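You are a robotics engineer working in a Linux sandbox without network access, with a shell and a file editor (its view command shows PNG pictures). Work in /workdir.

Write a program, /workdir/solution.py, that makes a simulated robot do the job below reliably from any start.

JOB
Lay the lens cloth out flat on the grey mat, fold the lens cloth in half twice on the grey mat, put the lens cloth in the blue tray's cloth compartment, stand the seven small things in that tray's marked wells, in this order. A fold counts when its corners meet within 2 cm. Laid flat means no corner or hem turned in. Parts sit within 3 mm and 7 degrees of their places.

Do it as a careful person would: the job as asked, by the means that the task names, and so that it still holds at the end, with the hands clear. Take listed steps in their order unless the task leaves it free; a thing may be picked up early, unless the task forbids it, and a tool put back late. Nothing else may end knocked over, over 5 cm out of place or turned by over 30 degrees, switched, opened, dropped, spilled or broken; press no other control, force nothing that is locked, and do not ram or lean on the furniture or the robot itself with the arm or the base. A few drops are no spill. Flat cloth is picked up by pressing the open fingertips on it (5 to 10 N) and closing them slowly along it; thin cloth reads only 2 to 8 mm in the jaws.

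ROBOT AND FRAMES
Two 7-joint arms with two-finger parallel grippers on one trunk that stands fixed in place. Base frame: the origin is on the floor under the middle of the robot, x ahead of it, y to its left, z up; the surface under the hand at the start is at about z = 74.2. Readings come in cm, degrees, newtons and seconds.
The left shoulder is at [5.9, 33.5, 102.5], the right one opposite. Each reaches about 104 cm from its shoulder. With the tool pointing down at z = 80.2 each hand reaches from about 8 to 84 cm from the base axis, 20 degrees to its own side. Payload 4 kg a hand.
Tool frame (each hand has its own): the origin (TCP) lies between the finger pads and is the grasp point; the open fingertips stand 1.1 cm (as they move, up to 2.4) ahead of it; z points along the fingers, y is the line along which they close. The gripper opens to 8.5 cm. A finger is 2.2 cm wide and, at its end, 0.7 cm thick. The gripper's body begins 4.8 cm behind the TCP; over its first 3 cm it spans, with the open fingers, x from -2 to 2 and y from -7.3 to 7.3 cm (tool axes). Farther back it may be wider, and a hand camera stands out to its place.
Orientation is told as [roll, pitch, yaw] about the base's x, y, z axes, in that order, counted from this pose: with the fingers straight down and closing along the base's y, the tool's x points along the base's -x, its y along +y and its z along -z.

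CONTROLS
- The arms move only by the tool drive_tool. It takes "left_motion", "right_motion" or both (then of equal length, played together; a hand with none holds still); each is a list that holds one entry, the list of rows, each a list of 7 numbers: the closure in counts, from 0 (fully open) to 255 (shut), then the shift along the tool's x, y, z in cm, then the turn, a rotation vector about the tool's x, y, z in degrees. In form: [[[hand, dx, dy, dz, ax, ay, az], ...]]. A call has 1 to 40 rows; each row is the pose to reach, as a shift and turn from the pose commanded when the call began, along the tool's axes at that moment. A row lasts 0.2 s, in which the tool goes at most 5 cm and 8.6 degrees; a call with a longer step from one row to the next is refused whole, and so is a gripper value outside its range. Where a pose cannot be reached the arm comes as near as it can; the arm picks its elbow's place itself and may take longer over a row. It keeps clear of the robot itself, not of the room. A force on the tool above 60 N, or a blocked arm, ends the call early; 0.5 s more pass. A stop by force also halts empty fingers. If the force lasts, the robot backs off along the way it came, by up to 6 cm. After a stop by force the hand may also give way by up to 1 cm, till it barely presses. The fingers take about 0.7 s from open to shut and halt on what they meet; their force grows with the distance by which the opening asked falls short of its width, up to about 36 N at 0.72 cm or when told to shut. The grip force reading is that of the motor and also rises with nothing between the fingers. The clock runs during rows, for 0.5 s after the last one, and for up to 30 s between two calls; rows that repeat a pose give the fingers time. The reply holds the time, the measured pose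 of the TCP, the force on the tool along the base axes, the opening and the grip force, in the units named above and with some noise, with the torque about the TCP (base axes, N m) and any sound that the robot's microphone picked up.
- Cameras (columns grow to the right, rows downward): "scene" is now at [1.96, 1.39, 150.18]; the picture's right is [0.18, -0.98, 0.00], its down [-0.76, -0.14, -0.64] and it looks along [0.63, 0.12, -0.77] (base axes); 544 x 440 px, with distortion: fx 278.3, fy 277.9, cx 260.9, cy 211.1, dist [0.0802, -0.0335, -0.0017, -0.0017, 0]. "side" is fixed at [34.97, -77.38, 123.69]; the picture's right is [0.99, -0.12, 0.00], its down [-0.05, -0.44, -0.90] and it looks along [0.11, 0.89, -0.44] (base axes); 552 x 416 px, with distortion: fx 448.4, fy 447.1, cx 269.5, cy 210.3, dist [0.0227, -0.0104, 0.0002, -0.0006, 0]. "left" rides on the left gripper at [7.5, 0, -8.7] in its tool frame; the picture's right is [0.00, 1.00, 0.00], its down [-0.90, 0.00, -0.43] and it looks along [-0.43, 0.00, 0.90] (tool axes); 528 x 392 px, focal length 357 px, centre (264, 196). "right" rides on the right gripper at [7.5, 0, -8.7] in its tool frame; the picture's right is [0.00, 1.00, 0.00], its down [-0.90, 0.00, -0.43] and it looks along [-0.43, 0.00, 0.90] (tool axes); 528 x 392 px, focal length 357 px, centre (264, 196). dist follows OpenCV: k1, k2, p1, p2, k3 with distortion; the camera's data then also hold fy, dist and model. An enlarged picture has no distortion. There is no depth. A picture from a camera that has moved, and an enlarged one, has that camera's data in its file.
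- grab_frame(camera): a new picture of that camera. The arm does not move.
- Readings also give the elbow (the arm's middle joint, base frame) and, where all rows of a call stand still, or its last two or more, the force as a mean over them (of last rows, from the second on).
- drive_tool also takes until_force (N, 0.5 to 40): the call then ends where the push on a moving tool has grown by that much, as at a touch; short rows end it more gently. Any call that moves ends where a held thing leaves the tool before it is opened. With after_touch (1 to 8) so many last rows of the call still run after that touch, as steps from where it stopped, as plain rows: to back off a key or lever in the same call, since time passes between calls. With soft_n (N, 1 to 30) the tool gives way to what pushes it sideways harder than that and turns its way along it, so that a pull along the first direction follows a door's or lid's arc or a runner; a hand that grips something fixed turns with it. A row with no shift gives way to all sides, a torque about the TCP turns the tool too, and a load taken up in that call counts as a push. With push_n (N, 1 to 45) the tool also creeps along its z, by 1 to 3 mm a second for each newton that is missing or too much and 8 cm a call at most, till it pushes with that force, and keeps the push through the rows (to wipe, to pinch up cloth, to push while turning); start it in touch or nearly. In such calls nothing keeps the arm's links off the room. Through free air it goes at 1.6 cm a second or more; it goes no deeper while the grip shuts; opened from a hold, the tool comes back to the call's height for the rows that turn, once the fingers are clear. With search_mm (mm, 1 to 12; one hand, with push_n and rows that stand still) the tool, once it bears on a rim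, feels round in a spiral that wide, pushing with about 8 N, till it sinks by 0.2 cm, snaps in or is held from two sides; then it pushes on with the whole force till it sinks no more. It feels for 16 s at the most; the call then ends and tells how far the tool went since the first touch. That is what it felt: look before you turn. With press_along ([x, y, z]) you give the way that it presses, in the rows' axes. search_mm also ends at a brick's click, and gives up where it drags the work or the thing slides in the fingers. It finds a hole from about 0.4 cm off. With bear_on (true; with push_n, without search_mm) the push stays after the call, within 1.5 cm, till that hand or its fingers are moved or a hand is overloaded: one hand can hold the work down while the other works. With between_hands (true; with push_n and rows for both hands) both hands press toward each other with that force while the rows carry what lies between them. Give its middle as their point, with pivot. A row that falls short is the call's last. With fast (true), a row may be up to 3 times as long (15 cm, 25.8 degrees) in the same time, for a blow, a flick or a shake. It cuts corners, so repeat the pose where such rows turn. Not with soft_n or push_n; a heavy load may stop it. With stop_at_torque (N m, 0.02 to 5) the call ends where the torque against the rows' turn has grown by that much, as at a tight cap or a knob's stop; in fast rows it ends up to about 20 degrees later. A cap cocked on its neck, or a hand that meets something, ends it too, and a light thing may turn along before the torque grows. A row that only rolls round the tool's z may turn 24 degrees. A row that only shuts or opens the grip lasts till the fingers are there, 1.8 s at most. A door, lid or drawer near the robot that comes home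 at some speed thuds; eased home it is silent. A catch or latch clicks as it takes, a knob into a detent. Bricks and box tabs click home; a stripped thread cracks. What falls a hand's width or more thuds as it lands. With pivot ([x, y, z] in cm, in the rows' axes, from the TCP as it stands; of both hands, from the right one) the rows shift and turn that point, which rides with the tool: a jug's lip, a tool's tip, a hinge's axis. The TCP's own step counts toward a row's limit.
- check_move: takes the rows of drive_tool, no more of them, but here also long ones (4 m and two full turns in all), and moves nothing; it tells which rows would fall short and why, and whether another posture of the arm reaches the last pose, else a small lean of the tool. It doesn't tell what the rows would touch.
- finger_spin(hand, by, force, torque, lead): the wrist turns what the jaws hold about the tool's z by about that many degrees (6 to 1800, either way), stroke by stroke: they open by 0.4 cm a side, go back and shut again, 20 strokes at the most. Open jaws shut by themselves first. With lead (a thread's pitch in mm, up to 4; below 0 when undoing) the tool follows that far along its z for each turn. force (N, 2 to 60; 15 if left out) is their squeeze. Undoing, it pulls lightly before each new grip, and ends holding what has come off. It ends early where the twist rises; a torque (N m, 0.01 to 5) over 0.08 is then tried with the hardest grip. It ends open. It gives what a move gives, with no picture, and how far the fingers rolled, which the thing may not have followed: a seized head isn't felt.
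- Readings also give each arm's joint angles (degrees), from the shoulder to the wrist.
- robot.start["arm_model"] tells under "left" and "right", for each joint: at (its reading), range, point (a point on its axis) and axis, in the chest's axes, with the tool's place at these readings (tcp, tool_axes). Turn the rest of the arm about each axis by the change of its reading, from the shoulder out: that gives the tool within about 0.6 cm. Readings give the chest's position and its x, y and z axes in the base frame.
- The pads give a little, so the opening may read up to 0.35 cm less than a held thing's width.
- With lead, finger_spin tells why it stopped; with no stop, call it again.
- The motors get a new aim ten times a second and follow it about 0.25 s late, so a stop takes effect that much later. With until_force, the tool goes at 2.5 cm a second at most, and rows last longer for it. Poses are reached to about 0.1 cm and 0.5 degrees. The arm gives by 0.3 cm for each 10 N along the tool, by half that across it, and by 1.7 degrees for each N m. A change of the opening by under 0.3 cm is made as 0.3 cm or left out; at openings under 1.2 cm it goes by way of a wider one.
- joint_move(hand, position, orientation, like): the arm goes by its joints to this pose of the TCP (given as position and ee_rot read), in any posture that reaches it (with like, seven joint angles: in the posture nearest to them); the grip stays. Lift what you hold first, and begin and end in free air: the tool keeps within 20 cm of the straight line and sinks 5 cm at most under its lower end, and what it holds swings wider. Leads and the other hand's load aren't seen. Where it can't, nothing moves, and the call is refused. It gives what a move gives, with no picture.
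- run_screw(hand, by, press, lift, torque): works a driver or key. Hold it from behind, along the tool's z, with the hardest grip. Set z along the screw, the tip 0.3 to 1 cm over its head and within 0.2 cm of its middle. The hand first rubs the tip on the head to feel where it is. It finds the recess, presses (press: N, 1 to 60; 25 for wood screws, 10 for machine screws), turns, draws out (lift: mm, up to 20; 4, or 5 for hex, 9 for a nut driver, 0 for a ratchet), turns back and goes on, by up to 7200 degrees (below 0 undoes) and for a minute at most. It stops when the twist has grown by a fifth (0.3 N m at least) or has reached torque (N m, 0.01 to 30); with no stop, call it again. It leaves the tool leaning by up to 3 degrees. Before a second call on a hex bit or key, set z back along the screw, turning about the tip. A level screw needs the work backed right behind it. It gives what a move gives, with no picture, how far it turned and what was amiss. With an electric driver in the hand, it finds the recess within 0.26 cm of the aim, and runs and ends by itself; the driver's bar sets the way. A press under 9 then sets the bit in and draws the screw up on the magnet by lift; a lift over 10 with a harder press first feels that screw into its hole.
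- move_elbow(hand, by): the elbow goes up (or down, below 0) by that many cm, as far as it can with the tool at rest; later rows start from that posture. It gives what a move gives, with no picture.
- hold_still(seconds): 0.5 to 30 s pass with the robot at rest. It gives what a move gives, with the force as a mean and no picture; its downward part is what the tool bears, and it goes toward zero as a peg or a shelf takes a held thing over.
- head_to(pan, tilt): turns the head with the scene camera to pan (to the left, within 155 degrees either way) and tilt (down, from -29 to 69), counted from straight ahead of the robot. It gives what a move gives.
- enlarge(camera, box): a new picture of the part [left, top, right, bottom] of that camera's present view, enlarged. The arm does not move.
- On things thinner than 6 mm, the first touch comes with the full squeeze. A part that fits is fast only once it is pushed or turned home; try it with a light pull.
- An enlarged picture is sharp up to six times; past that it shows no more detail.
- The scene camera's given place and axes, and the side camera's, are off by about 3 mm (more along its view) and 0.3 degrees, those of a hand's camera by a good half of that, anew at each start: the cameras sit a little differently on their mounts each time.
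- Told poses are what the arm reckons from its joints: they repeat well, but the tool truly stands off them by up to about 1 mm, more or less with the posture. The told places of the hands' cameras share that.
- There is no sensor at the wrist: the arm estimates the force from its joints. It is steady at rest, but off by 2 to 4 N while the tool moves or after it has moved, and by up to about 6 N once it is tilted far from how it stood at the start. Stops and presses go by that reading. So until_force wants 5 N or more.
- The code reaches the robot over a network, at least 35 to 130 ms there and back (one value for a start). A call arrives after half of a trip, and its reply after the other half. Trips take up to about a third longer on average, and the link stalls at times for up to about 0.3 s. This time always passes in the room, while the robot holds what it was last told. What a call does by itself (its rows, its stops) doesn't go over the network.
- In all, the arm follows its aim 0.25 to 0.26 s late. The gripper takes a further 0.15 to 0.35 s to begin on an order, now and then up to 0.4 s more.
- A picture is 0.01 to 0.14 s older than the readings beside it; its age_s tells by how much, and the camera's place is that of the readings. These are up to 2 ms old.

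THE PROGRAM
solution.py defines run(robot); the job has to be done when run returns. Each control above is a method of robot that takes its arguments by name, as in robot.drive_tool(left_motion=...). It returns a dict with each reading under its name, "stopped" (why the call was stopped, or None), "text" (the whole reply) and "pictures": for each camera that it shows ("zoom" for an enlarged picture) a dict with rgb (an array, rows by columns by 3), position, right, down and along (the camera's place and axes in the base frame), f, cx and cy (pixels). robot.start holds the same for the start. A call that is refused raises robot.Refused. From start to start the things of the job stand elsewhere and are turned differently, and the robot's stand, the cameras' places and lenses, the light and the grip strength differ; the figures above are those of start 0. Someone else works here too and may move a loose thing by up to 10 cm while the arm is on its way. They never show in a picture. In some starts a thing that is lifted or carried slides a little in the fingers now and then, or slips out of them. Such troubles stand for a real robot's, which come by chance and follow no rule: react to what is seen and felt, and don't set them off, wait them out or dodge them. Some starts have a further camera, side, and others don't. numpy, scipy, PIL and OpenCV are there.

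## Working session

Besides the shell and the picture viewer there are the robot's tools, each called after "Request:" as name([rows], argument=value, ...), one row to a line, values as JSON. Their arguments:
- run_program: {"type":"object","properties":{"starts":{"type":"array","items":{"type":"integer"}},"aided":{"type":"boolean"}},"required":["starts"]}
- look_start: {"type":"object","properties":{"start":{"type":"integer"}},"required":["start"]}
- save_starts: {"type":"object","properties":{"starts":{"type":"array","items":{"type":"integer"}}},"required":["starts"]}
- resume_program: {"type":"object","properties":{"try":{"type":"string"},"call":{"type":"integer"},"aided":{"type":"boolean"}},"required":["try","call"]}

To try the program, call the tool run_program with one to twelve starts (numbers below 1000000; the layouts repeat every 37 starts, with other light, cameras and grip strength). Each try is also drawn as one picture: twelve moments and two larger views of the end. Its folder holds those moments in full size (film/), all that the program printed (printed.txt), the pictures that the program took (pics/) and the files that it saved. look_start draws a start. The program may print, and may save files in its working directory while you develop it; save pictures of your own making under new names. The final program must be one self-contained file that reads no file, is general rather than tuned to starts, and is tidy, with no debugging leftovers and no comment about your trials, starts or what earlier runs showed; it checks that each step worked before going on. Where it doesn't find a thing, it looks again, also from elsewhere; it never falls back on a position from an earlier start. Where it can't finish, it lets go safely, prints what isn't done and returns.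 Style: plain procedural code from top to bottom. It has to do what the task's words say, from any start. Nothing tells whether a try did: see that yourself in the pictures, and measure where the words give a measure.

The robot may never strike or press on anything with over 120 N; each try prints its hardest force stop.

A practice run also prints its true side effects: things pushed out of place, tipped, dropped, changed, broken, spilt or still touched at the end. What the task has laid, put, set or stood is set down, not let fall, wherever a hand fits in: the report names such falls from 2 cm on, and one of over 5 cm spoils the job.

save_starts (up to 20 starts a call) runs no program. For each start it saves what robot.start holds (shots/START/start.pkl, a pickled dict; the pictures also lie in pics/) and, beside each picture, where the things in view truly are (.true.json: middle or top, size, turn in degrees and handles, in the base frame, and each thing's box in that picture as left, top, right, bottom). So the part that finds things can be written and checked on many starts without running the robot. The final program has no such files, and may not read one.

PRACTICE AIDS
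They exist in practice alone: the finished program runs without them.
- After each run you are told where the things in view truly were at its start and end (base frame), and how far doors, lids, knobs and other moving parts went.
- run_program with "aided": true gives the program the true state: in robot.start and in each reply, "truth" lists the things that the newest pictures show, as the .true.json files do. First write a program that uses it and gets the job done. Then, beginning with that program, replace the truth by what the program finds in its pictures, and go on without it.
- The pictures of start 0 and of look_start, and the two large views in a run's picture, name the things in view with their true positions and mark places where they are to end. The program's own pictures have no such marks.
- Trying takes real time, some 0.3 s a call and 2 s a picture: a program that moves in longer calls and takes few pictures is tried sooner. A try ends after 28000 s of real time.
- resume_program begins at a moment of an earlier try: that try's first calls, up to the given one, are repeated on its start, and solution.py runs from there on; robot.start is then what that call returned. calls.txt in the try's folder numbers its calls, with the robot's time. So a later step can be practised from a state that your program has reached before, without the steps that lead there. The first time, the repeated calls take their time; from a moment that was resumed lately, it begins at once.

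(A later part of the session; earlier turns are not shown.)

```bash
cd /workdir; cat dev/fold.py dev/x0.py dev/x1.py dev/dbg.py
```

```text
# ---------------------------------------------------------------- the cloth: folding it

def lay_doubled(ends, way, leans, tilt):
    """Lays the cloth that hangs doubled from both hands down along way, the fold last, and lets it go."""
    def stop(h, back, z, share):
        p = vec(ends[h] - back * way, z)
        return dict(p=p, step=2.2, lean=leans[h] - share * tilt * way, yaw=easy_yaw(h, p, attitude(h)[0]))

    move({h: [stop(h, 21, 92, 0)] for h in HANDS}, rest=3)
    move({h: [stop(h, *point) for point in ((19, 89.5, 0.2), (13, 85.5, 0.5), (7, 81.5, 0.8), (3, 78.7, 1), (0, 77.4, 1))]
          for h in HANDS})
    move({h: [dict(opening=2.5)] for h in HANDS}, rest=3)
    move({h: [dict(p=pos(h) - 5 * axes(h)[:, 2], step=1.5), dict(p=pos(h) - 5 * axes(h)[:, 2] + 8 * UP)] for h in HANDS})


def fold_once(cloth):
    """Lifts the cloth by the middles of its side hems and lays it down doubled, with its hems toward the robot."""
    frame = frame_round(cloth)
    across = unit(side_middle(frame, (0, 1)) - side_middle(frame, (0, -1)))
    spots = {h: side_middle(frame, (0, SIDE[h])) - 1.6 * SIDE[h] * across for h in HANDS}
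    plans = {h: plan_pinch(h, spots[h], heading(across) + 90, spots[OTHER[h]]) for h in HANDS}
    if len(pinch(plans, 6.6)) < 2:
        let_go(HANDS)
        return False
    move({h: [dict(p=vec(spots[h], 93), lean=(0, 0), step=2)] for h in HANDS})
    move({h: [dict(p=pos(h) + vec(2.5 * SIDE[h] * across, 0), step=0.4)] for h in HANDS}, until_force=5)
    half, crease = norm(pos("left") - pos("right")) / 2 - 0.2, np.clip(55 - norm(S["mat"]), -1, 12)
    lay_doubled({h: on_bench(crease, SIDE[h] * half) for h in HANDS}, toward(S["yaw"]), {h: vec(0, 0) for h in HANDS}, 25)
    return True


def outline_beyond(cloth, spot, out):
    """The outline's outermost point on the line through spot along out."""
    near = cloth["outline"][abs((cloth["outline"] - spot) @ left_of(out)) < 1.2]
    return spot + ((near - spot) @ out).max() * out


def stroke(hand, xy, shift, depth=0.1):
    """Sets the shut fingertips down at xy and draws them along by shift."""
    plan = plan_press(hand, xy, xy - unit(shift), shift)
    hover({hand: plan}, 0)
    go(hand, dict(p=pos(hand) - 4 * UP, step=0.5), until_force=5)
    go(hand, dict(p=pos(hand) - depth * UP), dict(p=pos(hand) + vec(shift, -depth), step=0.6), rest=1)
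    go(hand, dict(p=pos(hand) + 9 * UP))


def is_doubled(cloth):
    deep, wide = sorted(frame_size(cloth))
    return 14 < deep < 16.6 and 28.5 < wide < 31.5 and cloth["share"] > 0.45


def is_quartered(cloth):
    return 13.5 < min(frame_size(cloth)) and max(frame_size(cloth)) < 17.3 and cloth["share"] > 0.22


def scoop(hand, edge, inward, turn):
    """Pins the folded cloth with one finger while the other sweeps its last fold up against it: all layers are held."""
    opening = 6.8
    xy = edge + (opening / 2 - 0.7) * inward
    yaw = min((wrist_yaw(hand, xy, heading(inward) + quarter) for quarter in (90, -90)),
              key=lambda y: max(abs(swing(hand, xy, y)), abs(swing(hand, in_tray(*COMPARTMENT), y + turn))))
    hover({hand: dict(xy=xy, yaw=yaw, lean=4 * inward)}, opening)
    go(hand, dict(p=vec(xy, MAT_TOP + 0.4 + tip_ahead(opening)), step=1))
    gaps = vec([opening] * 3, np.linspace(opening, 1.5, 11), [1.5] * 3)
    play({hand: [(pos(hand) + vec((opening - g) / 2 * inward, 0), axes(hand), g * (k < 14)) for k, g in enumerate(gaps)]},
         push_n=8)


def carry_to_tray(cloth, side):
    """Takes the folded cloth by its last fold, lifts it over the tray's wall and lays it in the compartment."""
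    hand, frame = "right", frame_round(cloth)
    out = unit(side_middle(frame, side) - side_middle(frame, -side))
    way = toward(S["tray"][2] - 90)
    turn = wrap(heading(way) - heading(out))
    scoop(hand, outline_beyond(cloth, side_middle(frame, side), out), -out, turn)
    goal, yaw, start = in_tray(*COMPARTMENT), attitude(hand)[0], pos(hand)[:2]
    go(hand, dict(p=vec(start + out, 82), lean=-15 * out, step=1.5), rest=1)
    if not holding([hand]):
        return False
    go(hand, dict(p=vec(start - 3 * out, 91), lean=(0, 0), step=1.5), rest=1)
    path = ((-17, 91, 0), (-8, 90, 10), (-5, 87, 15), (0, 83, 25), (5, 78.8, 30))
    go(hand, *[dict(p=vec(goal + s * way, z), yaw=yaw + turn, lean=-lean * way, step=1.5) for s, z, lean in path], turn=5)
    go(hand, dict(opening=2.5), rest=3)
    go(hand, dict(p=pos(hand) - 4 * axes(hand)[:, 2], step=1.5), dict(p=pos(hand) + 10 * UP))
    return True
V={}
def restore(robot):
    begin(robot); note(S["robot"].hold_still(seconds=0.5)); pic=photo("scene"); m=truth("grey mat")[0]
    S.update(mat=vec(m["top"][:2]),yaw=m["yaw"]+90.0,hands=list(HANDS),opening={h:width(h) for h in HANDS})
    S["tray"]=vec(on_bench(-1.5,-32),S["yaw"])
    g=level_grid(S["mat"],18,MAT_TOP,0.5); t=sample(pic,pic["rgb"].astype(np.float32),g).reshape(-1,3); t=t[t[:,0]<1.1*t[:,1]]
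    for c in CAMERAS+("side",): S["white"][c]=np.median(t,0)*WHITE_OVER_MAT
    S["scene"]=photo("scene")
def tc():
    photo("scene"); return np.array(truth("lens cloth")[0]["own_corners"])
def tcs(tag,c=None):
    c=tc() if c is None else c; l=from_bench(c); o=S.get("order",[0,1,2,3])
    mark(tag,np.c_[l,c[:,2]][o].round(1).tolist(),"pairs",norm(l[o[0]]-l[o[1]]),norm(l[o[2]]-l[o[3]]),"XY",round(max(norm(a-b) for a in l for b in l),2),"top",truth("lens cloth")[0]["top_z"])
def shot(p,r,tag,cam="scene"):
    try: pic=S["scene"] if cam=="scene" else photo(cam)
    except Exception as e: return print("no",cam)
    z=zoom(cam,pic,[vec(p)+r*vec(d) for d in ((1,0,0),(-1,0,0),(0,1,0),(0,-1,0),(0,0,.5))])
    S["ns"]=S.get("ns",0)+1; im=z["rgb"][...,::-1].copy(); T=truth("lens cloth")
    if T:
        c=np.array(T[0]["own_corners"])
        for k,q in enumerate(project(z,c[S.get("order",[0,1,2,3])])): cv2.circle(im,tuple(q.round().astype(int).tolist()),3,((0,255,0),(0,255,255),(255,255,0),(255,0,0))[k],1)
        tcs(tag,c)
    cv2.putText(im,"%d %s"%(S["ns"],tag),(3,18),0,0.6,(0,255,255),2); cv2.imwrite("s%02d.png"%S["ns"],im)
def flat_order():
    """right pair first (bottom, top), then left pair"""
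    l=from_bench(tc()); m=l.mean(0)
    S["order"]=[int(np.flatnonzero(((l[:,0]>m[0])==a)&((l[:,1]>m[1])==b))[0]) for b in (False,True) for a in (True,False)]
def scoop2(hand, edge, inward, opening=6.8, outside=0.7):
    xy = edge + (opening / 2 - outside) * inward
    yaw = min((wrist_yaw(hand, xy, heading(inward) + quarter) for quarter in (90, -90)), key=lambda y: abs(swing(hand, xy, y)))
    hover({hand: dict(xy=xy, yaw=yaw, lean=4 * inward)}, opening)
    go(hand, dict(p=vec(xy, MAT_TOP + 0.4 + tip_ahead(opening)), step=1))
    gaps = vec([opening] * 3, np.linspace(opening, 1.5, 11), [1.5] * 3)
    play({hand: [(pos(hand) + vec((opening - g) / 2 * inward, 0), axes(hand), g * (k < 14)) for k, g in enumerate(gaps)]}, push_n=8)
    st("scoop",hand)
def tipgo(h,*stops,**k):
    """stops: (xy of the fingertips, their height, lean)"""
    go(h,*[dict(p=vec(xy,z)-2.35*tool_axes(0,lean)[:,2],lean=lean,step=1.2) for xy,z,lean in stops],**k)
def sweep(h,start,shift,opening=8.5,raise_=0.35,yaw=None):
    p=vec(start,80); yaws=[wrist_yaw(h,p,heading(shift)+a) for a in (0,180)]; yaw=min(yaws,key=lambda y:abs(swing(h,p,y)))
    go(h,dict(p=vec(pos(h)[:2],max(pos(h)[2],82))),dict(p=vec(start,82),yaw=yaw,lean=(0,0),opening=opening),dict(p=vec(start,76+tip_ahead(opening))),rest=1)
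    go(h,dict(p=pos(h)-3*UP,step=0.4),until_force=5); print("  touch tips z",pos(h)[2]-tip_ahead(opening))
    go(h,dict(p=pos(h)+raise_*UP),dict(p=pos(h)+vec(shift,raise_),step=0.8),rest=1); print("  swept tips z",pos(h)[2]-tip_ahead(opening))
    go(h,dict(p=pos(h)+8*UP))
def sweep(h,start,shift,opening=8.5,z=75.25):
    p=vec(start,80); yaws=[wrist_yaw(h,p,heading(shift)+a) for a in (0,180)]; yaw=min(yaws,key=lambda y:abs(swing(h,p,y))); z+=tip_ahead(opening)
    go(h,dict(p=vec(pos(h)[:2],max(pos(h)[2],82))),dict(p=vec(start,82),yaw=yaw,lean=(0,0),opening=opening),dict(p=vec(start,z),step=1.5),rest=1)
    go(h,dict(p=vec(start+shift,z),step=0.8),rest=1)
    go(h,dict(p=pos(h)+8*UP))
def arc(h,edge,way,opening=8.5,z=74.95,pre=2.0,path=((0.5,0),(0.9,1.1),(1.7,2.1),(3.2,2.7),(6.5,2.4))):
    start=edge-pre*way; p=vec(start,80); yaws=[wrist_yaw(h,p,heading(way)+a) for a in (0,180)]; yaw=min(yaws,key=lambda y:abs(swing(h,p,y))); z+=tip_ahead(opening)
    go(h,dict(p=vec(pos(h)[:2],max(pos(h)[2],82))),dict(p=vec(start,82),yaw=yaw,lean=(0,0),opening=opening),dict(p=vec(start,z),step=1.5),rest=1)
    for s,dz in path:
        go(h,dict(p=vec(edge+s*way,z+dz),step=0.5)); tcs("  arc %.1f"%s)
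    go(h,dict(p=pos(h)+8*UP))
import os
def variant(tag):
    os.makedirs("/tmp/var"+tag,exist_ok=True)
    for k in range(99):
        try: os.mkdir("/tmp/var%s/%d"%(tag,k)); return k
        except FileExistsError: pass
def rel(tag):
    c=tc(); o=S["order"]; l=c[o,:2]-c[o[0],:2]; w=S["way"]
    mark(tag,"rel(way,in,z)",np.c_[l@w,l@S["inw"],c[o,2]].round(1).tolist(),"XY",round(max(norm(a-b) for a in l for b in l),2),"top",truth("lens cloth")[0]["top_z"])
def geo40():
    r,l=vec(40.55,-18.35),vec(42.95,11.05); way=unit(r-l); inw=left_of(way); mid=(r+l)/2+6.5*inw
    c=tc(); S["order"]=list(np.argsort(from_bench(c)[:,1]+0.5*c[:,2])); S.update(way=way,inw=inw)
    return way,inw,mid,norm(l-r)/2
def rake(h,spot,shift,opening=8.5,depth=0.0):
    p=vec(spot,80); yaws=[wrist_yaw(h,p,heading(shift)+a) for a in (0,180)]; yaw=min(yaws,key=lambda y:abs(swing(h,p,y)))
    go(h,dict(p=vec(pos(h)[:2],max(pos(h)[2],82))),dict(p=vec(spot,82),yaw=yaw,lean=(0,0),opening=opening),dict(p=vec(spot,75.8+tip_ahead(opening)),step=1.5),rest=1)
    go(h,dict(p=pos(h)-3*UP,step=0.4),until_force=5); print("  touch tips z",pos(h)[2]-tip_ahead(opening))
    go(h,dict(p=pos(h)-depth*UP),dict(p=pos(h)+vec(shift,-depth),step=0.8),rest=1)
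    go(h,dict(p=pos(h)+8*UP))
def press_shut(h,xy,closing,opening=6.6,push=8,slow=0):
    yaw=min((wrist_yaw(h,xy,heading(closing)+q) for q in (90,-90)),key=lambda y:abs(swing(h,xy,y)))
    z=max(pos(h)[2],80.5)
    go(h,dict(p=vec(pos(h)[:2],z)),dict(p=vec(xy,z),yaw=yaw,lean=(0,0),opening=opening),dict(p=vec(xy,78.5)),rest=1)
    go(h,dict(p=vec(xy,MAT_TOP+0.4+tip_ahead(opening)),step=1))
    play({h:[(pos(h),axes(h),g) for g in vec([opening]*3,np.linspace(opening,0,slow+2)[1:])]},push_n=push); st("shut",h)
def pairs(tag):
    c=tc(); o=S["order"]; l=c[o,:2]-c[o[0],:2]; w=S["way"]
    mark(tag,"rel",np.c_[l@w,l@S["inw"],c[o,2]].round(1).tolist(),"P",norm(l[0]-l[1]),norm(l[2]-l[3]),"XY",round(max(norm(a-b) for a in l for b in l),2),"top",truth("lens cloth")[0]["top_z"])


import pickle, time, builtins
LOG=open("log.txt","w")
def print(*a):
    builtins.print(*[np.round(x,2) if isinstance(x,(np.ndarray,float)) else x for x in a], file=LOG, flush=True)
def dump(name, obj):
    pickle.dump(obj, open(name + ".pkl", "wb"))
def truth(name):
    return [t for t in S.get("truth",{}).values() if t["name"] == name]
def st(tag, h="left"):
    n=S["now"]; y,l=attitude(h)
    print(tag, h[0], n["t"], n[h+"_position"], round(y), l.round(), "F", n[h+"_ft_force"], "w", n[h+"_grip_width"], n[h+"_grasp_force"], (n["stopped"] or "")[:90])
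class Spy:
    def __init__(s, r): s.r=r; s.start=r.start; s.Refused=r.Refused; s.n=0; S["t0"]=time.time()
    def __getattr__(s, name):
        def call(**k):
            s.n+=1
            r=getattr(s.r,name)(**k)
            ts=r.get("truth") or []
            if ts and name in ("grab_frame","enlarge"):
                old={k:t for k,t in S.get("truth",{}).items() if t["name"] not in {u["name"] for u in ts}}
                S["truth"]={**old,**{(t["name"],i):t for i,t in enumerate(ts)}}
            extra=[x[:200] for x in r["text"].split("\n") if x and not x.startswith(("t:","left","right","chest","head","stopped"))]
            extra=[x for x in extra if not x.startswith("stops so far")]
            if name not in ("grab_frame","enlarge") and (extra or r.get("stopped")) and "as much as was asked" not in (r.get("stopped") or ""): print("    #%d"%s.n, name, (r.get("stopped") or "")[:110], *extra)
            return r
        return call
_begin=begin
def begin(robot): _begin(Spy(robot))
def mark(*a): print("#%d t=%.0f rt=%.0f"%(S["robot"].n,S["now"]["t"],time.time()-S["t0"]),*a)
def corners():
    return np.array(truth("lens cloth")[0]["own_corners"])[:,:2]
def wait(s):
    return note(S["robot"].hold_still(seconds=s))
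class Late(Exception): pass
CAP=1100
def late():
    if time.time()-S["t0"]>CAP: raise Late()
def wrapf(name, after):
    f=globals()[name]
    def g(*a,**k):
        r=f(*a,**k); after(r,*a,**k); return r
    globals()[name]=g
```

```bash
cd /workdir; cat dev/fold_041.py; cat dev/s5.py; cat dev/e41.py dev/mk.sh dev/ms.py; cat runs/044_start40/log.txt | tail -20
```

```text
# ---------------------------------------------------------------- the cloth: folding it

def lay_doubled(ends, way, leans, tilt):
    """Lays the cloth that hangs doubled from both hands down along way, the fold last, and lets it go."""
    def stop(h, back, z, share):
        p = vec(ends[h] - back * way, z)
        return dict(p=p, step=2.2, lean=leans[h] - share * tilt * way, yaw=easy_yaw(h, p, attitude(h)[0]))

    move({h: [stop(h, 21, 92, 0)] for h in HANDS}, rest=3)
    move({h: [stop(h, *point) for point in ((19, 89.5, 0.2), (13, 85.5, 0.5), (7, 81.5, 0.8), (3, 78.7, 1), (0, 77.4, 1))]
          for h in HANDS})
    move({h: [dict(opening=2.5)] for h in HANDS}, rest=3)
    move({h: [dict(p=pos(h) - 5 * axes(h)[:, 2], step=1.5), dict(p=pos(h) - 5 * axes(h)[:, 2] + 8 * UP)] for h in HANDS})


def fold_once(cloth):
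    """Lifts the cloth by the middles of its side hems, turns it and lays it down doubled; gives the open side's way."""
    frame = frame_round(cloth)
    across = unit(side_middle(frame, (0, 1)) - side_middle(frame, (0, -1)))
    sign = 1 if S["mat"][1] > 0 else -1
    turn = wrap(S["yaw"] + 90 + 90 * sign - heading(across))
    spots = {h: side_middle(frame, (0, SIDE[h])) - 1.6 * SIDE[h] * across for h in HANDS}
    plans = {h: plan_pinch(h, spots[h], heading(across) + 90, spots[OTHER[h]], turn) for h in HANDS}
    if len(pinch(plans, V["op1"])) < 2:
        let_go(HANDS)
        return None
    move({h: [dict(p=vec(spots[h], 93), lean=(0, 0), step=2)] for h in HANDS})
    move({h: [dict(p=pos(h) + vec(2.5 * SIDE[h] * across, 0), step=0.4)] for h in HANDS}, until_force=5)
    half, way = norm(pos("left") - pos("right")) / 2 - 0.2, -sign * toward(S["yaw"] + 90)
    hung("f1")
    routes = {h: [] for h in HANDS}
    for t in np.linspace(0.125, 1, 8):
        for h in HANDS:
            p = vec(S["mat"] - 10 * t * way + SIDE[h] * half * toward(heading(across) + t * turn), 93)
            routes[h].append(dict(p=p, step=3, yaw=easy_yaw(h, p, plans[h]["yaw"] + t * turn)))
    move(routes)
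    ends = {h: routes[h][-1]["p"][:2] + (15.5 + V["tilt"] / 25) * way for h in HANDS}
    S["way1"] = toward(heading(way) - turn)
    lay_doubled(ends, way, {h: vec(0, 0) for h in HANDS}, V["tilt"])
    return -way


def outline_beyond(cloth, spot, out):
    """The outline's outermost point on the line through spot along out."""
    near = cloth["outline"][abs((cloth["outline"] - spot) @ left_of(out)) < 1.2]
    return spot + ((near - spot) @ out).max() * out


def stroke(hand, xy, shift, depth=0.1):
    """Sets the shut fingertips down at xy and draws them along by shift."""
    plan = plan_press(hand, xy, xy - unit(shift), shift)
    hover({hand: plan}, 0)
    go(hand, dict(p=pos(hand) - 4 * UP, step=0.5), until_force=5)
    go(hand, dict(p=pos(hand) - depth * UP), dict(p=pos(hand) + vec(shift, -depth), step=0.6), rest=1)
    go(hand, dict(p=pos(hand) + 9 * UP))


def fold_again(hem, crease):
    """Lifts the doubled cloth by the middles of its fold and its lower hem and lays it down in four."""
    out, opening = unit(hem - crease), V["op2"]
    first = "left" if out @ toward(S["yaw"] + 90) > 0 else "right"
    leans = {first: -V["lean"] * out, OTHER[first]: 10 * out}
    places = {first: corner_pose(hem - V["bite"] * out, leans[first], opening),
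              OTHER[first]: corner_pose(crease + 1.2 * out, leans[OTHER[first]], opening) + 0.2 * UP}
    hover({h: dict(xy=places[h][:2], yaw=wrist_yaw(h, places[h], heading(leans[h])), lean=leans[h]) for h in HANDS}, opening)
    move({h: [dict(p=places[h] + 0.15 * UP, step=1)] for h in HANDS}, rest=1)
    st("   down", first); st("   down", OTHER[first]); print("   places", places)
    play({h: [(pos(h), axes(h), g) for g in (opening,) * 4 + (0,)] for h in HANDS}, push_n=8)
    leans = {h: 13 * unit(leans[h]) for h in HANDS}
    spots = {first: hem - 1.4 * out, OTHER[first]: crease + 1.8 * out}
    move({h: [dict(p=vec(spots[h], 81), lean=leans[h], step=1.2)] for h in HANDS}, rest=1)
    held = len(holding(HANDS)) == 2
    move({h: [dict(p=vec(spots[h], 92), step=2)] for h in HANDS}, rest=2)
    hung("f2")
    way = left_of(out) * np.sign(-left_of(out) @ toward(S["yaw"]))
    shift = (np.clip(52 - norm(S["mat"]), -8, 8) - 6.5 - from_bench(hem)[0]) * toward(S["yaw"])
    lay_doubled({h: spots[h] + shift for h in HANDS}, way, leans, V["tilt"])
    return held


def is_doubled(cloth):
    deep, wide = sorted(frame_size(cloth))
    return 14 < deep < 16.6 and 28.5 < wide < 31.5 and cloth["share"] > 0.45


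def is_quartered(cloth):
    return 13.5 < min(frame_size(cloth)) and max(frame_size(cloth)) < 17.3 and cloth["share"] > 0.22


def scoop(hand, edge, inward, turn):
    """Pins the folded cloth with one finger while the other sweeps its last fold up against it: all layers are held."""
    opening = 6.8
    xy = edge + (opening / 2 - 0.7) * inward
    yaw = min((wrist_yaw(hand, xy, heading(inward) + quarter) for quarter in (90, -90)),
              key=lambda y: max(abs(swing(hand, xy, y)), abs(swing(hand, in_tray(*COMPARTMENT), y + turn))))
    hover({hand: dict(xy=xy, yaw=yaw, lean=4 * inward)}, opening)
    go(hand, dict(p=vec(xy, MAT_TOP + 0.4 + tip_ahead(opening)), step=1))
    gaps = vec([opening] * 3, np.linspace(opening, 1.5, 11), [1.5] * 3)
    play({hand: [(pos(hand) + vec((opening - g) / 2 * inward, 0), axes(hand), g * (k < 14)) for k, g in enumerate(gaps)]},
         push_n=8)


def carry_to_tray(cloth, side):
    """Takes the folded cloth by its last fold, lifts it over the tray's wall and lays it in the compartment."""
    hand, frame = "right", frame_round(cloth)
    out = unit(side_middle(frame, side) - side_middle(frame, -side))
    way = toward(S["tray_yaw"] - 90)
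    turn = wrap(heading(way) - heading(out))
    scoop(hand, outline_beyond(cloth, side_middle(frame, side), out), -out, turn)
    goal, yaw, start = in_tray(*COMPARTMENT), attitude(hand)[0], pos(hand)[:2]
    go(hand, dict(p=vec(start + out, 82), lean=-15 * out, step=1.5), rest=1)
    if not holding([hand]):
        return False
    go(hand, dict(p=vec(start - 3 * out, 91), lean=(0, 0), step=1.5), rest=1)
    hung("carry")
    path = ((-17, 91, 0), (-8, 90, 10), (-5, 87, 15), (0, 83, 25), (5, 78.8, 30))
    go(hand, *[dict(p=vec(goal + s * way, z), yaw=yaw + turn, lean=-lean * way, step=1.5) for s, z, lean in path], turn=5)
    go(hand, dict(opening=2.5), rest=3)
    go(hand, dict(p=pos(hand) - 4 * axes(hand)[:, 2], step=1.5), dict(p=pos(hand) + 10 * UP))
    return True
CAP=1500
import os
COMPARTMENT=(-5.2,0)
def in_tray(x,y): return S["tray"]+x*toward(S["tray_yaw"])+y*toward(S["tray_yaw"]+90)
def tc():
    photo("scene"); return np.array(truth("lens cloth")[0]["own_corners"])
def tcs(tag):
    c=tc(); l=from_bench(c); o=S.get("order",[0,1,2,3])
    mark(tag,np.c_[l,c[:,2]][o].round(1).tolist(),"pairs",norm(l[o[0]]-l[o[1]]),norm(l[o[2]]-l[o[3]]),"XY",round(max(norm(a-b) for a in l for b in l),2))
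def hung(tag):
    S["n3"]=S.get("n3",0)+1; tcs("  hung "+tag); print("      w",[width(h) for h in HANDS],pos("left"),pos("right"))
    p=zoom("scene",S["scene"],[vec(pos(h)[:2]+d,z) for h in (HANDS if tag!="carry" else ["right"]) for z in (73,93) for d in (vec(0,9),vec(0,-9))])
    cv2.imwrite("h%02d.png"%S["n3"],p["rgb"][...,::-1])
def handpic(h,spot,out,z=74.4,height=22):
    go(h, dict(p=vec(pos(h)[:2], max(pos(h)[2], 87))))
    yaw=heading(-out); p=vec(spot,90); w=wrist_yaw(h,p,yaw); yaw=easy_yaw(h,p,w)
    pic=hand_view(h,vec(spot,z),height,yaw); S["n2"]=S.get("n2",0)+1
    dump("L%02d"%S["n2"],({k:v for k,v in pic.items() if k!="tone"},S["white"][h],spot,out,truth("lens cloth"),S["order"])); cv2.imwrite("l%02d.png"%S["n2"],pic["rgb"][...,::-1]); return pic
def variant(tag):
    os.makedirs("/tmp/var"+tag,exist_ok=True)
    for k in range(99):
        try: os.mkdir("/tmp/var%s/%d"%(tag,k)); return k
        except FileExistsError: pass
wrapf("scoop",lambda r,h,*a:(st("   scoop",h),tcs("scooped")))
wrapf("stroke",lambda r,h,xy,sh,*a,**k:tcs("  stroke %s"%np.round(sh,1)))
wrapf("holding",lambda r,hs:print("   holding",[width(h) for h in hs]))
V={}
def nearer(xy):
    return "right" if from_bench(xy)[0]*S["mat"][1]>0 else "left"
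def run(robot):
    begin(robot); find_bench(); mark("bench",S["mat"],S["yaw"])
    S.update(tray=on_bench(-1.5,-32),tray_yaw=S["yaw"])
    try:
        cloth=lay_flat(-toward(S["yaw"]))
        if not cloth: return
        k=variant("41"); V.update(op1=(5.5,6.6)[k%2],tilt=(0,35)[k//2%2],lean=(20,32)[(k+k//2+k//4)%2],op2=6.4,bite=0.4); mark("FLAT",k,V)
        c0=tc()[:,:2]
        out=fold_once(cloth)
        if out is None: return
        m=c0.mean(0); lead=(c0-m)@S["way1"]>0; sidey=(c0-m)@left_of(S["way1"])>0
        S["order"]=[int(np.flatnonzero((lead==a)&(sidey==b))[0]) for b in (True,False) for a in (True,False)]
        cloth=see_cloth(); tcs("FOLD1 %s"%is_doubled(cloth))
        hh="left" if out[1]>0 else "right"
        handpic(hh,cloth["middle"]+7.5*out,out)
        for it in range(3):
            done=True
            for j in (0,2):
                c=tc()[S["order"],:2]; b,t=c[j],c[j+1]; shift=b-0.7*out-t; inw=unit(c[2-j]-b)
                if abs(shift@out)>0.5 or abs(shift@inw)>1.0:
                    done=False; xy=t+3*inw-(3 if shift@out>0 else 9)*out-max(shift@out-2,0)*out
                    park(OTHER[nearer(xy)]); stroke(nearer(xy),xy,shift*1.1)
            if done: break
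        cloth=see_cloth(); tcs("SQUARED")
        fr=frame_round(cloth); sd=vec(0,np.sign(out@toward(S["yaw"]+90)))
        out=unit(side_middle(fr,sd)-side_middle(fr,-sd)); c=tc()[S["order"],:2]; mid=(c[0]+c[2])/2
        hem=outline_beyond(cloth,mid,out); crease=outline_beyond(cloth,side_middle(fr,-sd),-out)
        pic=handpic(hh,hem,out); depth=np.arange(-2.5,4,0.05)
        lines=np.array([[vec(hem-d*out+a*left_of(out),74.35) for d in depth] for a in (-3.5,-3.2,3.2,3.5)])
        e=depth[np.argmax(sample(pic,pinkness(pic),lines)>0.5,axis=1)]; print("   hem",hem,mid,e,crease); hem=hem-e.mean()*out
        fold_again(hem,crease); cloth=see_cloth(); tcs("FOLD2 %s"%is_quartered(cloth))
        c=tc()[:,:2].mean(0); handpic("right",c,unit(c-cloth["middle"]))
        park(); carry_to_tray(cloth,vec(-1,0)); cloth=see_cloth(); tcs("TRAY")
        c=tc()[:,:2].mean(0); handpic("right",c,unit(c-cloth["middle"]))
    except Late: mark("late"); park()
def run(robot):
    restore(robot); way,inw,mid,half=geo40(); h="right"; Z=0*way; cloth=see_cloth(); far=outline_beyond(cloth,mid,inw); near=outline_beyond(cloth,mid,-inw); print(norm(far-near))
    mid=(far+near)/2; M=vec(mid,75)
    press_shut(h,far-1.5*inw,way); go(h,dict(p=pos(h)+1.0*UP),rest=1); shot(M,17,"ridge"); pairs("ridge"); st("up",h)
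    go(h,dict(opening=5),rest=3); go(h,dict(p=vec(far,84))); shot(M,17,"left"); pairs("left")
    press_shut(h,mid,way); go(h,dict(p=vec(mid,92),step=1.5),rest=3); st("up",h); shot(vec(mid,84),13,"hung"); pairs("hung")
    K=mid-7*way
    go(h,*[dict(p=vec(K+b*way,z),lean=25*s*way,step=2) for b,z,s in ((21,92,0),(19,89.5,0.2),(13,85.5,0.5),(7,81.5,0.8),(3,78.7,1),(0,77.4,1))]); pairs("down")
    go(h,dict(opening=2.5),rest=3); go(h,dict(p=pos(h)-5*axes(h)[:,2],step=1.5),dict(p=pos(h)-5*axes(h)[:,2]+8*UP)); park(h); shot(M,12,"end"); pairs("end")
cd /workdir; F=""; for f in "$@"; do F="$F dev/$f.py"; done; cat dev/base.py dev/cam.py dev/bench.py $F > solution.py; python3 dev/chk.py
import sys,glob,cv2,numpy as np
w=int(sys.argv[2]); ims=[]
for r in sys.argv[1].split(','):
    d=sorted(glob.glob('/workdir/runs/%s*'%r))[-1]
    for f in eval('sorted(glob.glob(d+"/s[0-9]*.png"))['+(sys.argv[3] if len(sys.argv)>3 else ':')+']'):
        im=cv2.resize(cv2.imread(f),(w,int(w*.81)),interpolation=cv2.INTER_AREA); cv2.putText(im,r,(3,im.shape[0]-5),0,0.5,(255,255,0),1); ims.append(im)
    print(r,*[l.rstrip()[:200] for l in open(d+'/log.txt') if 'pairs' not in l],sep='\n  ')
n=1600//w; ims+=[np.zeros_like(ims[0])]*(-len(ims)%n if len(ims)>n else 0)
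cv2.imwrite('/tmp/a.png',np.vstack([np.hstack(ims[i:i+n]) for i in range(0,len(ims),n)]))
#8 t=232 rt=8 flat [[15.0, -15.1, 74.3], [-14.7, -15.9, 74.3], [14.5, 13.9, 76.1], [-14.6, 14.0, 74.3]] pairs 29.71 29.1 XY 41.72 top 76.1
#22 t=266 rt=94 fold1 [[-11.2, -13.1, 74.3], [-10.0, -15.2, 74.3], [-8.6, 16.4, 74.3], [-10.9, 14.5, 74.3]] pairs 2.42 2.98 XY 31.63 top 76.4
#29 t=279 rt=125 stroke [-1.2  2.1] [[-11.2, -13.1, 74.3], [-11.4, -12.9, 74.3], [-8.6, 16.4, 74.3], [-10.8, 14.5, 74.3]] pairs 0.28 2.91 XY 29.61 top 76.3
#36 t=290 rt=156 stroke [2.2 1.9] [[-11.0, -12.9, 74.3], [-10.9, -12.0, 74.4], [-8.5, 16.4, 74.3], [-8.1, 17.1, 74.3]] pairs 0.91 0.81 XY 30.14 top 75.9
#43 t=303 rt=180 stroke [-0.1 -0.9] [[-11.0, -12.9, 74.3], [-10.9, -12.8, 74.4], [-8.5, 16.4, 74.3], [-8.6, 16.7, 74.3]] pairs 0.14 0.32 XY 29.7 top 75.3
#48 t=306 rt=189 squared [[-11.0, -12.9, 74.3], [-10.9, -12.8, 74.4], [-8.5, 16.4, 74.3], [-8.6, 16.7, 74.3]] pairs 0.14 0.32 XY 29.7 top 75.3
```

```bash
cd /workdir; for s in 40 45 50 28 13; do echo == $s; grep -v "^    #" runs/041_start$s/log.txt | tail -12 | cut -c1-260; done
```

```text
== 40
   holding [0.21, 0.32]
#186 t=397 rt=1069   hung f2 [[-2.5, -7.4, 78.5], [-1.9, -5.3, 78.3], [3.3, -6.6, 78.0], [3.4, -5.7, 78.3]] pairs 2.18 0.91 XY 6.14
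      w [0.21, 0.32] [52.55  0.41 92.01] [ 51.79 -11.02  92.02]
#194 t=411 rt=1144 see 9 share 0.23 size [15.28 15.33] gaps [0.98 1.34 1.89 1.28] 0.25 [[4.2, -8.7], [4.8, -6.9], [5.5, -7.1], [5.7, -8.0]]
#195 t=411 rt=1145 FOLD2 True [[4.2, -8.7, 74.3], [4.8, -6.9, 74.3], [5.7, -8.0, 74.9], [5.5, -7.1, 76.5]] pairs 1.9 0.92 XY 2.06
   scoop r 430.9 [49.77, -5.27, 76.75] -278 [ 4. -0.] F [-3.5, 2.4, 7.5] w 0.44 32.6 
#205 t=431 rt=1207 scooped [[4.1, -8.8, 74.3], [4.8, -6.9, 74.3], [5.5, -8.2, 74.8], [4.8, -7.3, 76.4]] pairs 2.02 1.14 XY 2.02
   holding [0.4]
#208 t=435 rt=1241   hung carry [[0.6, -6.9, 79.5], [0.4, -3.8, 79.3], [2.5, -6.7, 79.8], [3.5, -6.7, 81.7]] pairs 3.11 1.0 XY 4.24
      w [2.43, 0.4] [ 51.69  42.48 107.95] [52.82 -5.65 90.94]
#215 t=450 rt=1328 see 10 share 0.22 size [15.  14.4] gaps [1.22 1.17 1.34 1.7 ] 0.21 [[-0.0, -27.4], [-3.2, -28.7], [0.7, -29.0], [0.1, -27.3]]
#216 t=450 rt=1329 TRAY [[-0.0, -27.4, 74.5], [-3.2, -28.7, 74.5], [0.1, -27.3, 74.8], [0.7, -29.0, 75.7]] pairs 3.45 1.8 XY 3.91
== 45
   holding [0.32, 0.26]
#171 t=360 rt=938   hung f2 [[1.5, 7.8, 77.2], [1.7, 6.2, 79.0], [1.7, 5.9, 77.1], [-1.9, 5.7, 76.7]] pairs 1.61 3.61 XY 4.0
      w [0.32, 0.26] [52.07 15.55 91.98] [51.85  4.53 92.02]
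#179 t=374 rt=1002 see 11 share 0.23 size [14.8 15.8] gaps [0.4  1.17 1.65 1.65] 0.25 [[5.5, 7.4], [3.7, 6.2], [5.9, 5.5], [5.7, 5.6]]
#180 t=374 rt=1003 FOLD2 True [[5.5, 7.4, 75.0], [3.7, 6.2, 74.9], [5.7, 5.6, 75.5], [5.9, 5.5, 74.3]] pairs 2.16 0.22 XY 2.31
   scoop r 401.2 [48.75, 9.28, 76.74] -270 [4. 1.] F [-4.6, 0.4, 7.8] w 0.77 12.7 
#190 t=401 rt=1104 scooped [[6.2, 7.3, 74.7], [5.0, 5.4, 74.8], [6.4, 5.6, 75.0], [5.9, 5.5, 74.3]] pairs 2.25 0.51 XY 2.25
   holding [0.58]
#193 t=405 rt=1138   hung carry [[3.0, 6.9, 79.4], [2.9, 5.3, 81.3], [3.2, 4.2, 78.9], [1.1, 4.2, 77.3]] pairs 1.6 2.1 XY 3.3
      w [2.43, 0.58] [ 51.5   57.48 108.01] [51.72  9.29 91.04]
#200 t=421 rt=1225 see 12 share 0.22 size [16.66 14.25] gaps [1.74 1.98 3.18 1.15] 0.22 [[-13.7, -26.3], [-12.4, -28.0], [-11.2, -25.0], [-11.9, -25.8]]
#201 t=421 rt=1227 TRAY [[-13.7, -26.3, 74.9], [-12.4, -28.0, 74.8], [-11.9, -25.8, 75.6], [-11.2, -25.0, 74.5]] pairs 2.14 1.06 XY 3.23
== 50
   holding [0.2, 0.28]
#167 t=349 rt=1028   hung f2 [[-2.0, -6.5, 77.7], [-3.2, -5.2, 78.3], [2.8, -5.3, 76.3], [2.0, -5.2, 78.2]] pairs 1.77 0.81 XY 6.0
      w [0.2, 0.28] [ 51.92 -19.69  92.  ] [ 51.71 -30.2   92.09]
#175 t=363 rt=1095 see 10 share 0.24 size [16.21 14.91] gaps [1.58 0.93 0.86 1.  ] 0.26 [[-0.7, -6.2], [-0.2, -6.6], [1.6, -5.5], [-0.1, -5.3]]
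#176 t=363 rt=1096 FOLD2 True [[-0.2, -6.6, 74.4], [-0.7, -6.2, 74.3], [1.6, -5.5, 75.0], [-0.1, -5.3, 74.7]] pairs 0.64 1.71 XY 2.4
   scoop r 387.6 [42.82, -24.22, 76.85] -273 [ 4. -0.] F [-3.5, -1.4, 6.4] w 0.4 7.7 
#186 t=388 rt=1197 scooped [[-0.0, -6.7, 74.3], [-0.7, -6.2, 74.3], [2.0, -5.3, 74.9], [-0.1, -5.0, 74.7]] pairs 0.86 2.12 XY 2.85
   holding [0.28]
#189 t=392 rt=1234   hung carry [[-7.0, -6.3, 76.9], [-7.1, -5.6, 76.8], [-3.8, -5.6, 78.6], [-3.4, -5.3, 80.7]] pairs 0.71 0.5 XY 3.74
      w [2.52, 0.28] [ 51.36  22.53 107.98] [ 45.88 -24.4   90.98]
#196 t=408 rt=1316 see 11 share 0.25 size [14.43 17.81] gaps [0.91 1.39 2.23 1.77] 0.23 [[-0.8, -23.6], [-0.1, -23.8], [-0.2, -25.3], [-0.9, -26.6]]
#197 t=408 rt=1317 TRAY [[-0.1, -23.8, 74.5], [-0.8, -23.6, 74.5], [-0.2, -25.3, 75.8], [-0.9, -26.6, 75.0]] pairs 0.73 1.48 XY 3.0
== 28
   holding [0.29, 0.29]
#176 t=357 rt=1013   hung f2 [[-1.1, 5.7, 78.2], [1.0, 5.4, 78.3], [-1.1, 5.0, 76.7], [-1.9, 5.3, 78.8]] pairs 2.12 0.85 XY 2.9
      w [0.29, 0.29] [46.35  8.93 92.06] [46.89 -2.45 92.02]
#184 t=374 rt=1094 see 11 share 0.23 size [15.05 14.84] gaps [1.11 1.27 1.39 0.37] 0.25 [[11.7, 6.4], [12.0, 5.7], [10.0, 5.7], [12.5, 5.9]]
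#185 t=374 rt=1096 FOLD2 True [[11.7, 6.4, 74.6], [12.0, 5.7, 75.3], [12.5, 5.9, 74.4], [10.0, 5.7, 75.1]] pairs 0.76 2.51 XY 2.51
   scoop r 395.2 [50.31, 3.24, 76.78] -266 [4. 0.] F [-3.5, -0.7, 7.1] w 0.55 17.9 
#195 t=395 rt=1151 scooped [[11.5, 6.5, 74.3], [11.9, 5.6, 75.0], [12.7, 6.0, 74.3], [10.6, 5.8, 74.3]] pairs 0.98 2.11 XY 2.11
   holding [0.35]
#198 t=400 rt=1189   hung carry [[7.7, 5.7, 80.5], [8.7, 4.2, 80.3], [7.3, 6.1, 78.9], [5.9, 6.2, 79.0]] pairs 1.8 1.4 XY 3.44
      w [2.49, 0.35] [ 46.56  52.47 108.03] [53.28  3.34 90.97]
#205 t=415 rt=1287 see 12 share 0.24 size [14.8  15.26] gaps [0.63 0.48 0.82 1.26] 0.23 [[-13.4, -27.8], [-11.6, -27.3], [-13.7, -28.8], [-13.5, -27.4]]
#206 t=415 rt=1289 TRAY [[-13.4, -27.8, 75.0], [-11.6, -27.3, 75.7], [-13.5, -27.4, 74.7], [-13.7, -28.8, 74.5]] pairs 1.84 1.41 XY 2.52
== 13
   holding [0.23, 0.23]
#181 t=388 rt=1056   hung f2 [[0.1, -5.1, 76.2], [-1.0, -5.3, 78.4], [4.0, -4.1, 79.7], [3.2, -1.5, 79.7]] pairs 1.12 2.72 XY 5.66
      w [0.23, 0.23] [ 52.16 -19.03  92.05] [ 51.98 -30.81  92.02]
#189 t=402 rt=1131 see 10 share 0.21 size [15.53 15.06] gaps [0.56 3.77 2.56 0.62] 0.24 [[0.3, -6.6], [2.1, -6.0], [0.4, -6.4], [0.6, -4.4]]
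#190 t=402 rt=1132 FOLD2 False [[2.1, -6.0, 74.6], [0.4, -6.4, 74.3], [0.3, -6.6, 74.9], [0.6, -4.4, 74.6]] pairs 1.75 2.24 XY 2.24
   scoop r 420.6 [43.71, -25.63, 76.78] -263 [4. 0.] F [-3.0, -1.4, 7.7] w 0.36 30.0 
#200 t=421 rt=1186 scooped [[2.2, -6.0, 74.6], [0.4, -6.4, 74.3], [0.2, -6.3, 75.2], [-0.1, -4.6, 74.8]] pairs 1.84 1.73 XY 2.69
   holding [0.36]
#203 t=424 rt=1221   hung carry [[-2.9, -6.2, 78.3], [-5.5, -5.8, 79.9], [-2.0, -5.4, 80.3], [-2.9, -4.1, 81.2]] pairs 2.63 1.58 XY 3.52
      w [2.52, 0.36] [ 51.56  22.55 107.99] [ 46.74 -25.28  90.95]
#210 t=440 rt=1314 see 11 share 0.23 size [14.8 16. ] gaps [1.02 2.6  1.61 1.08] 0.23 [[-1.2, -27.5], [-0.4, -26.0], [-1.8, -29.1], [-2.4, -28.6]]
#211 t=440 rt=1315 TRAY [[-0.4, -26.0, 74.5], [-1.8, -29.1, 74.5], [-1.2, -27.5, 74.6], [-2.4, -28.6, 74.8]] pairs 3.4 1.63 XY 3.4
```

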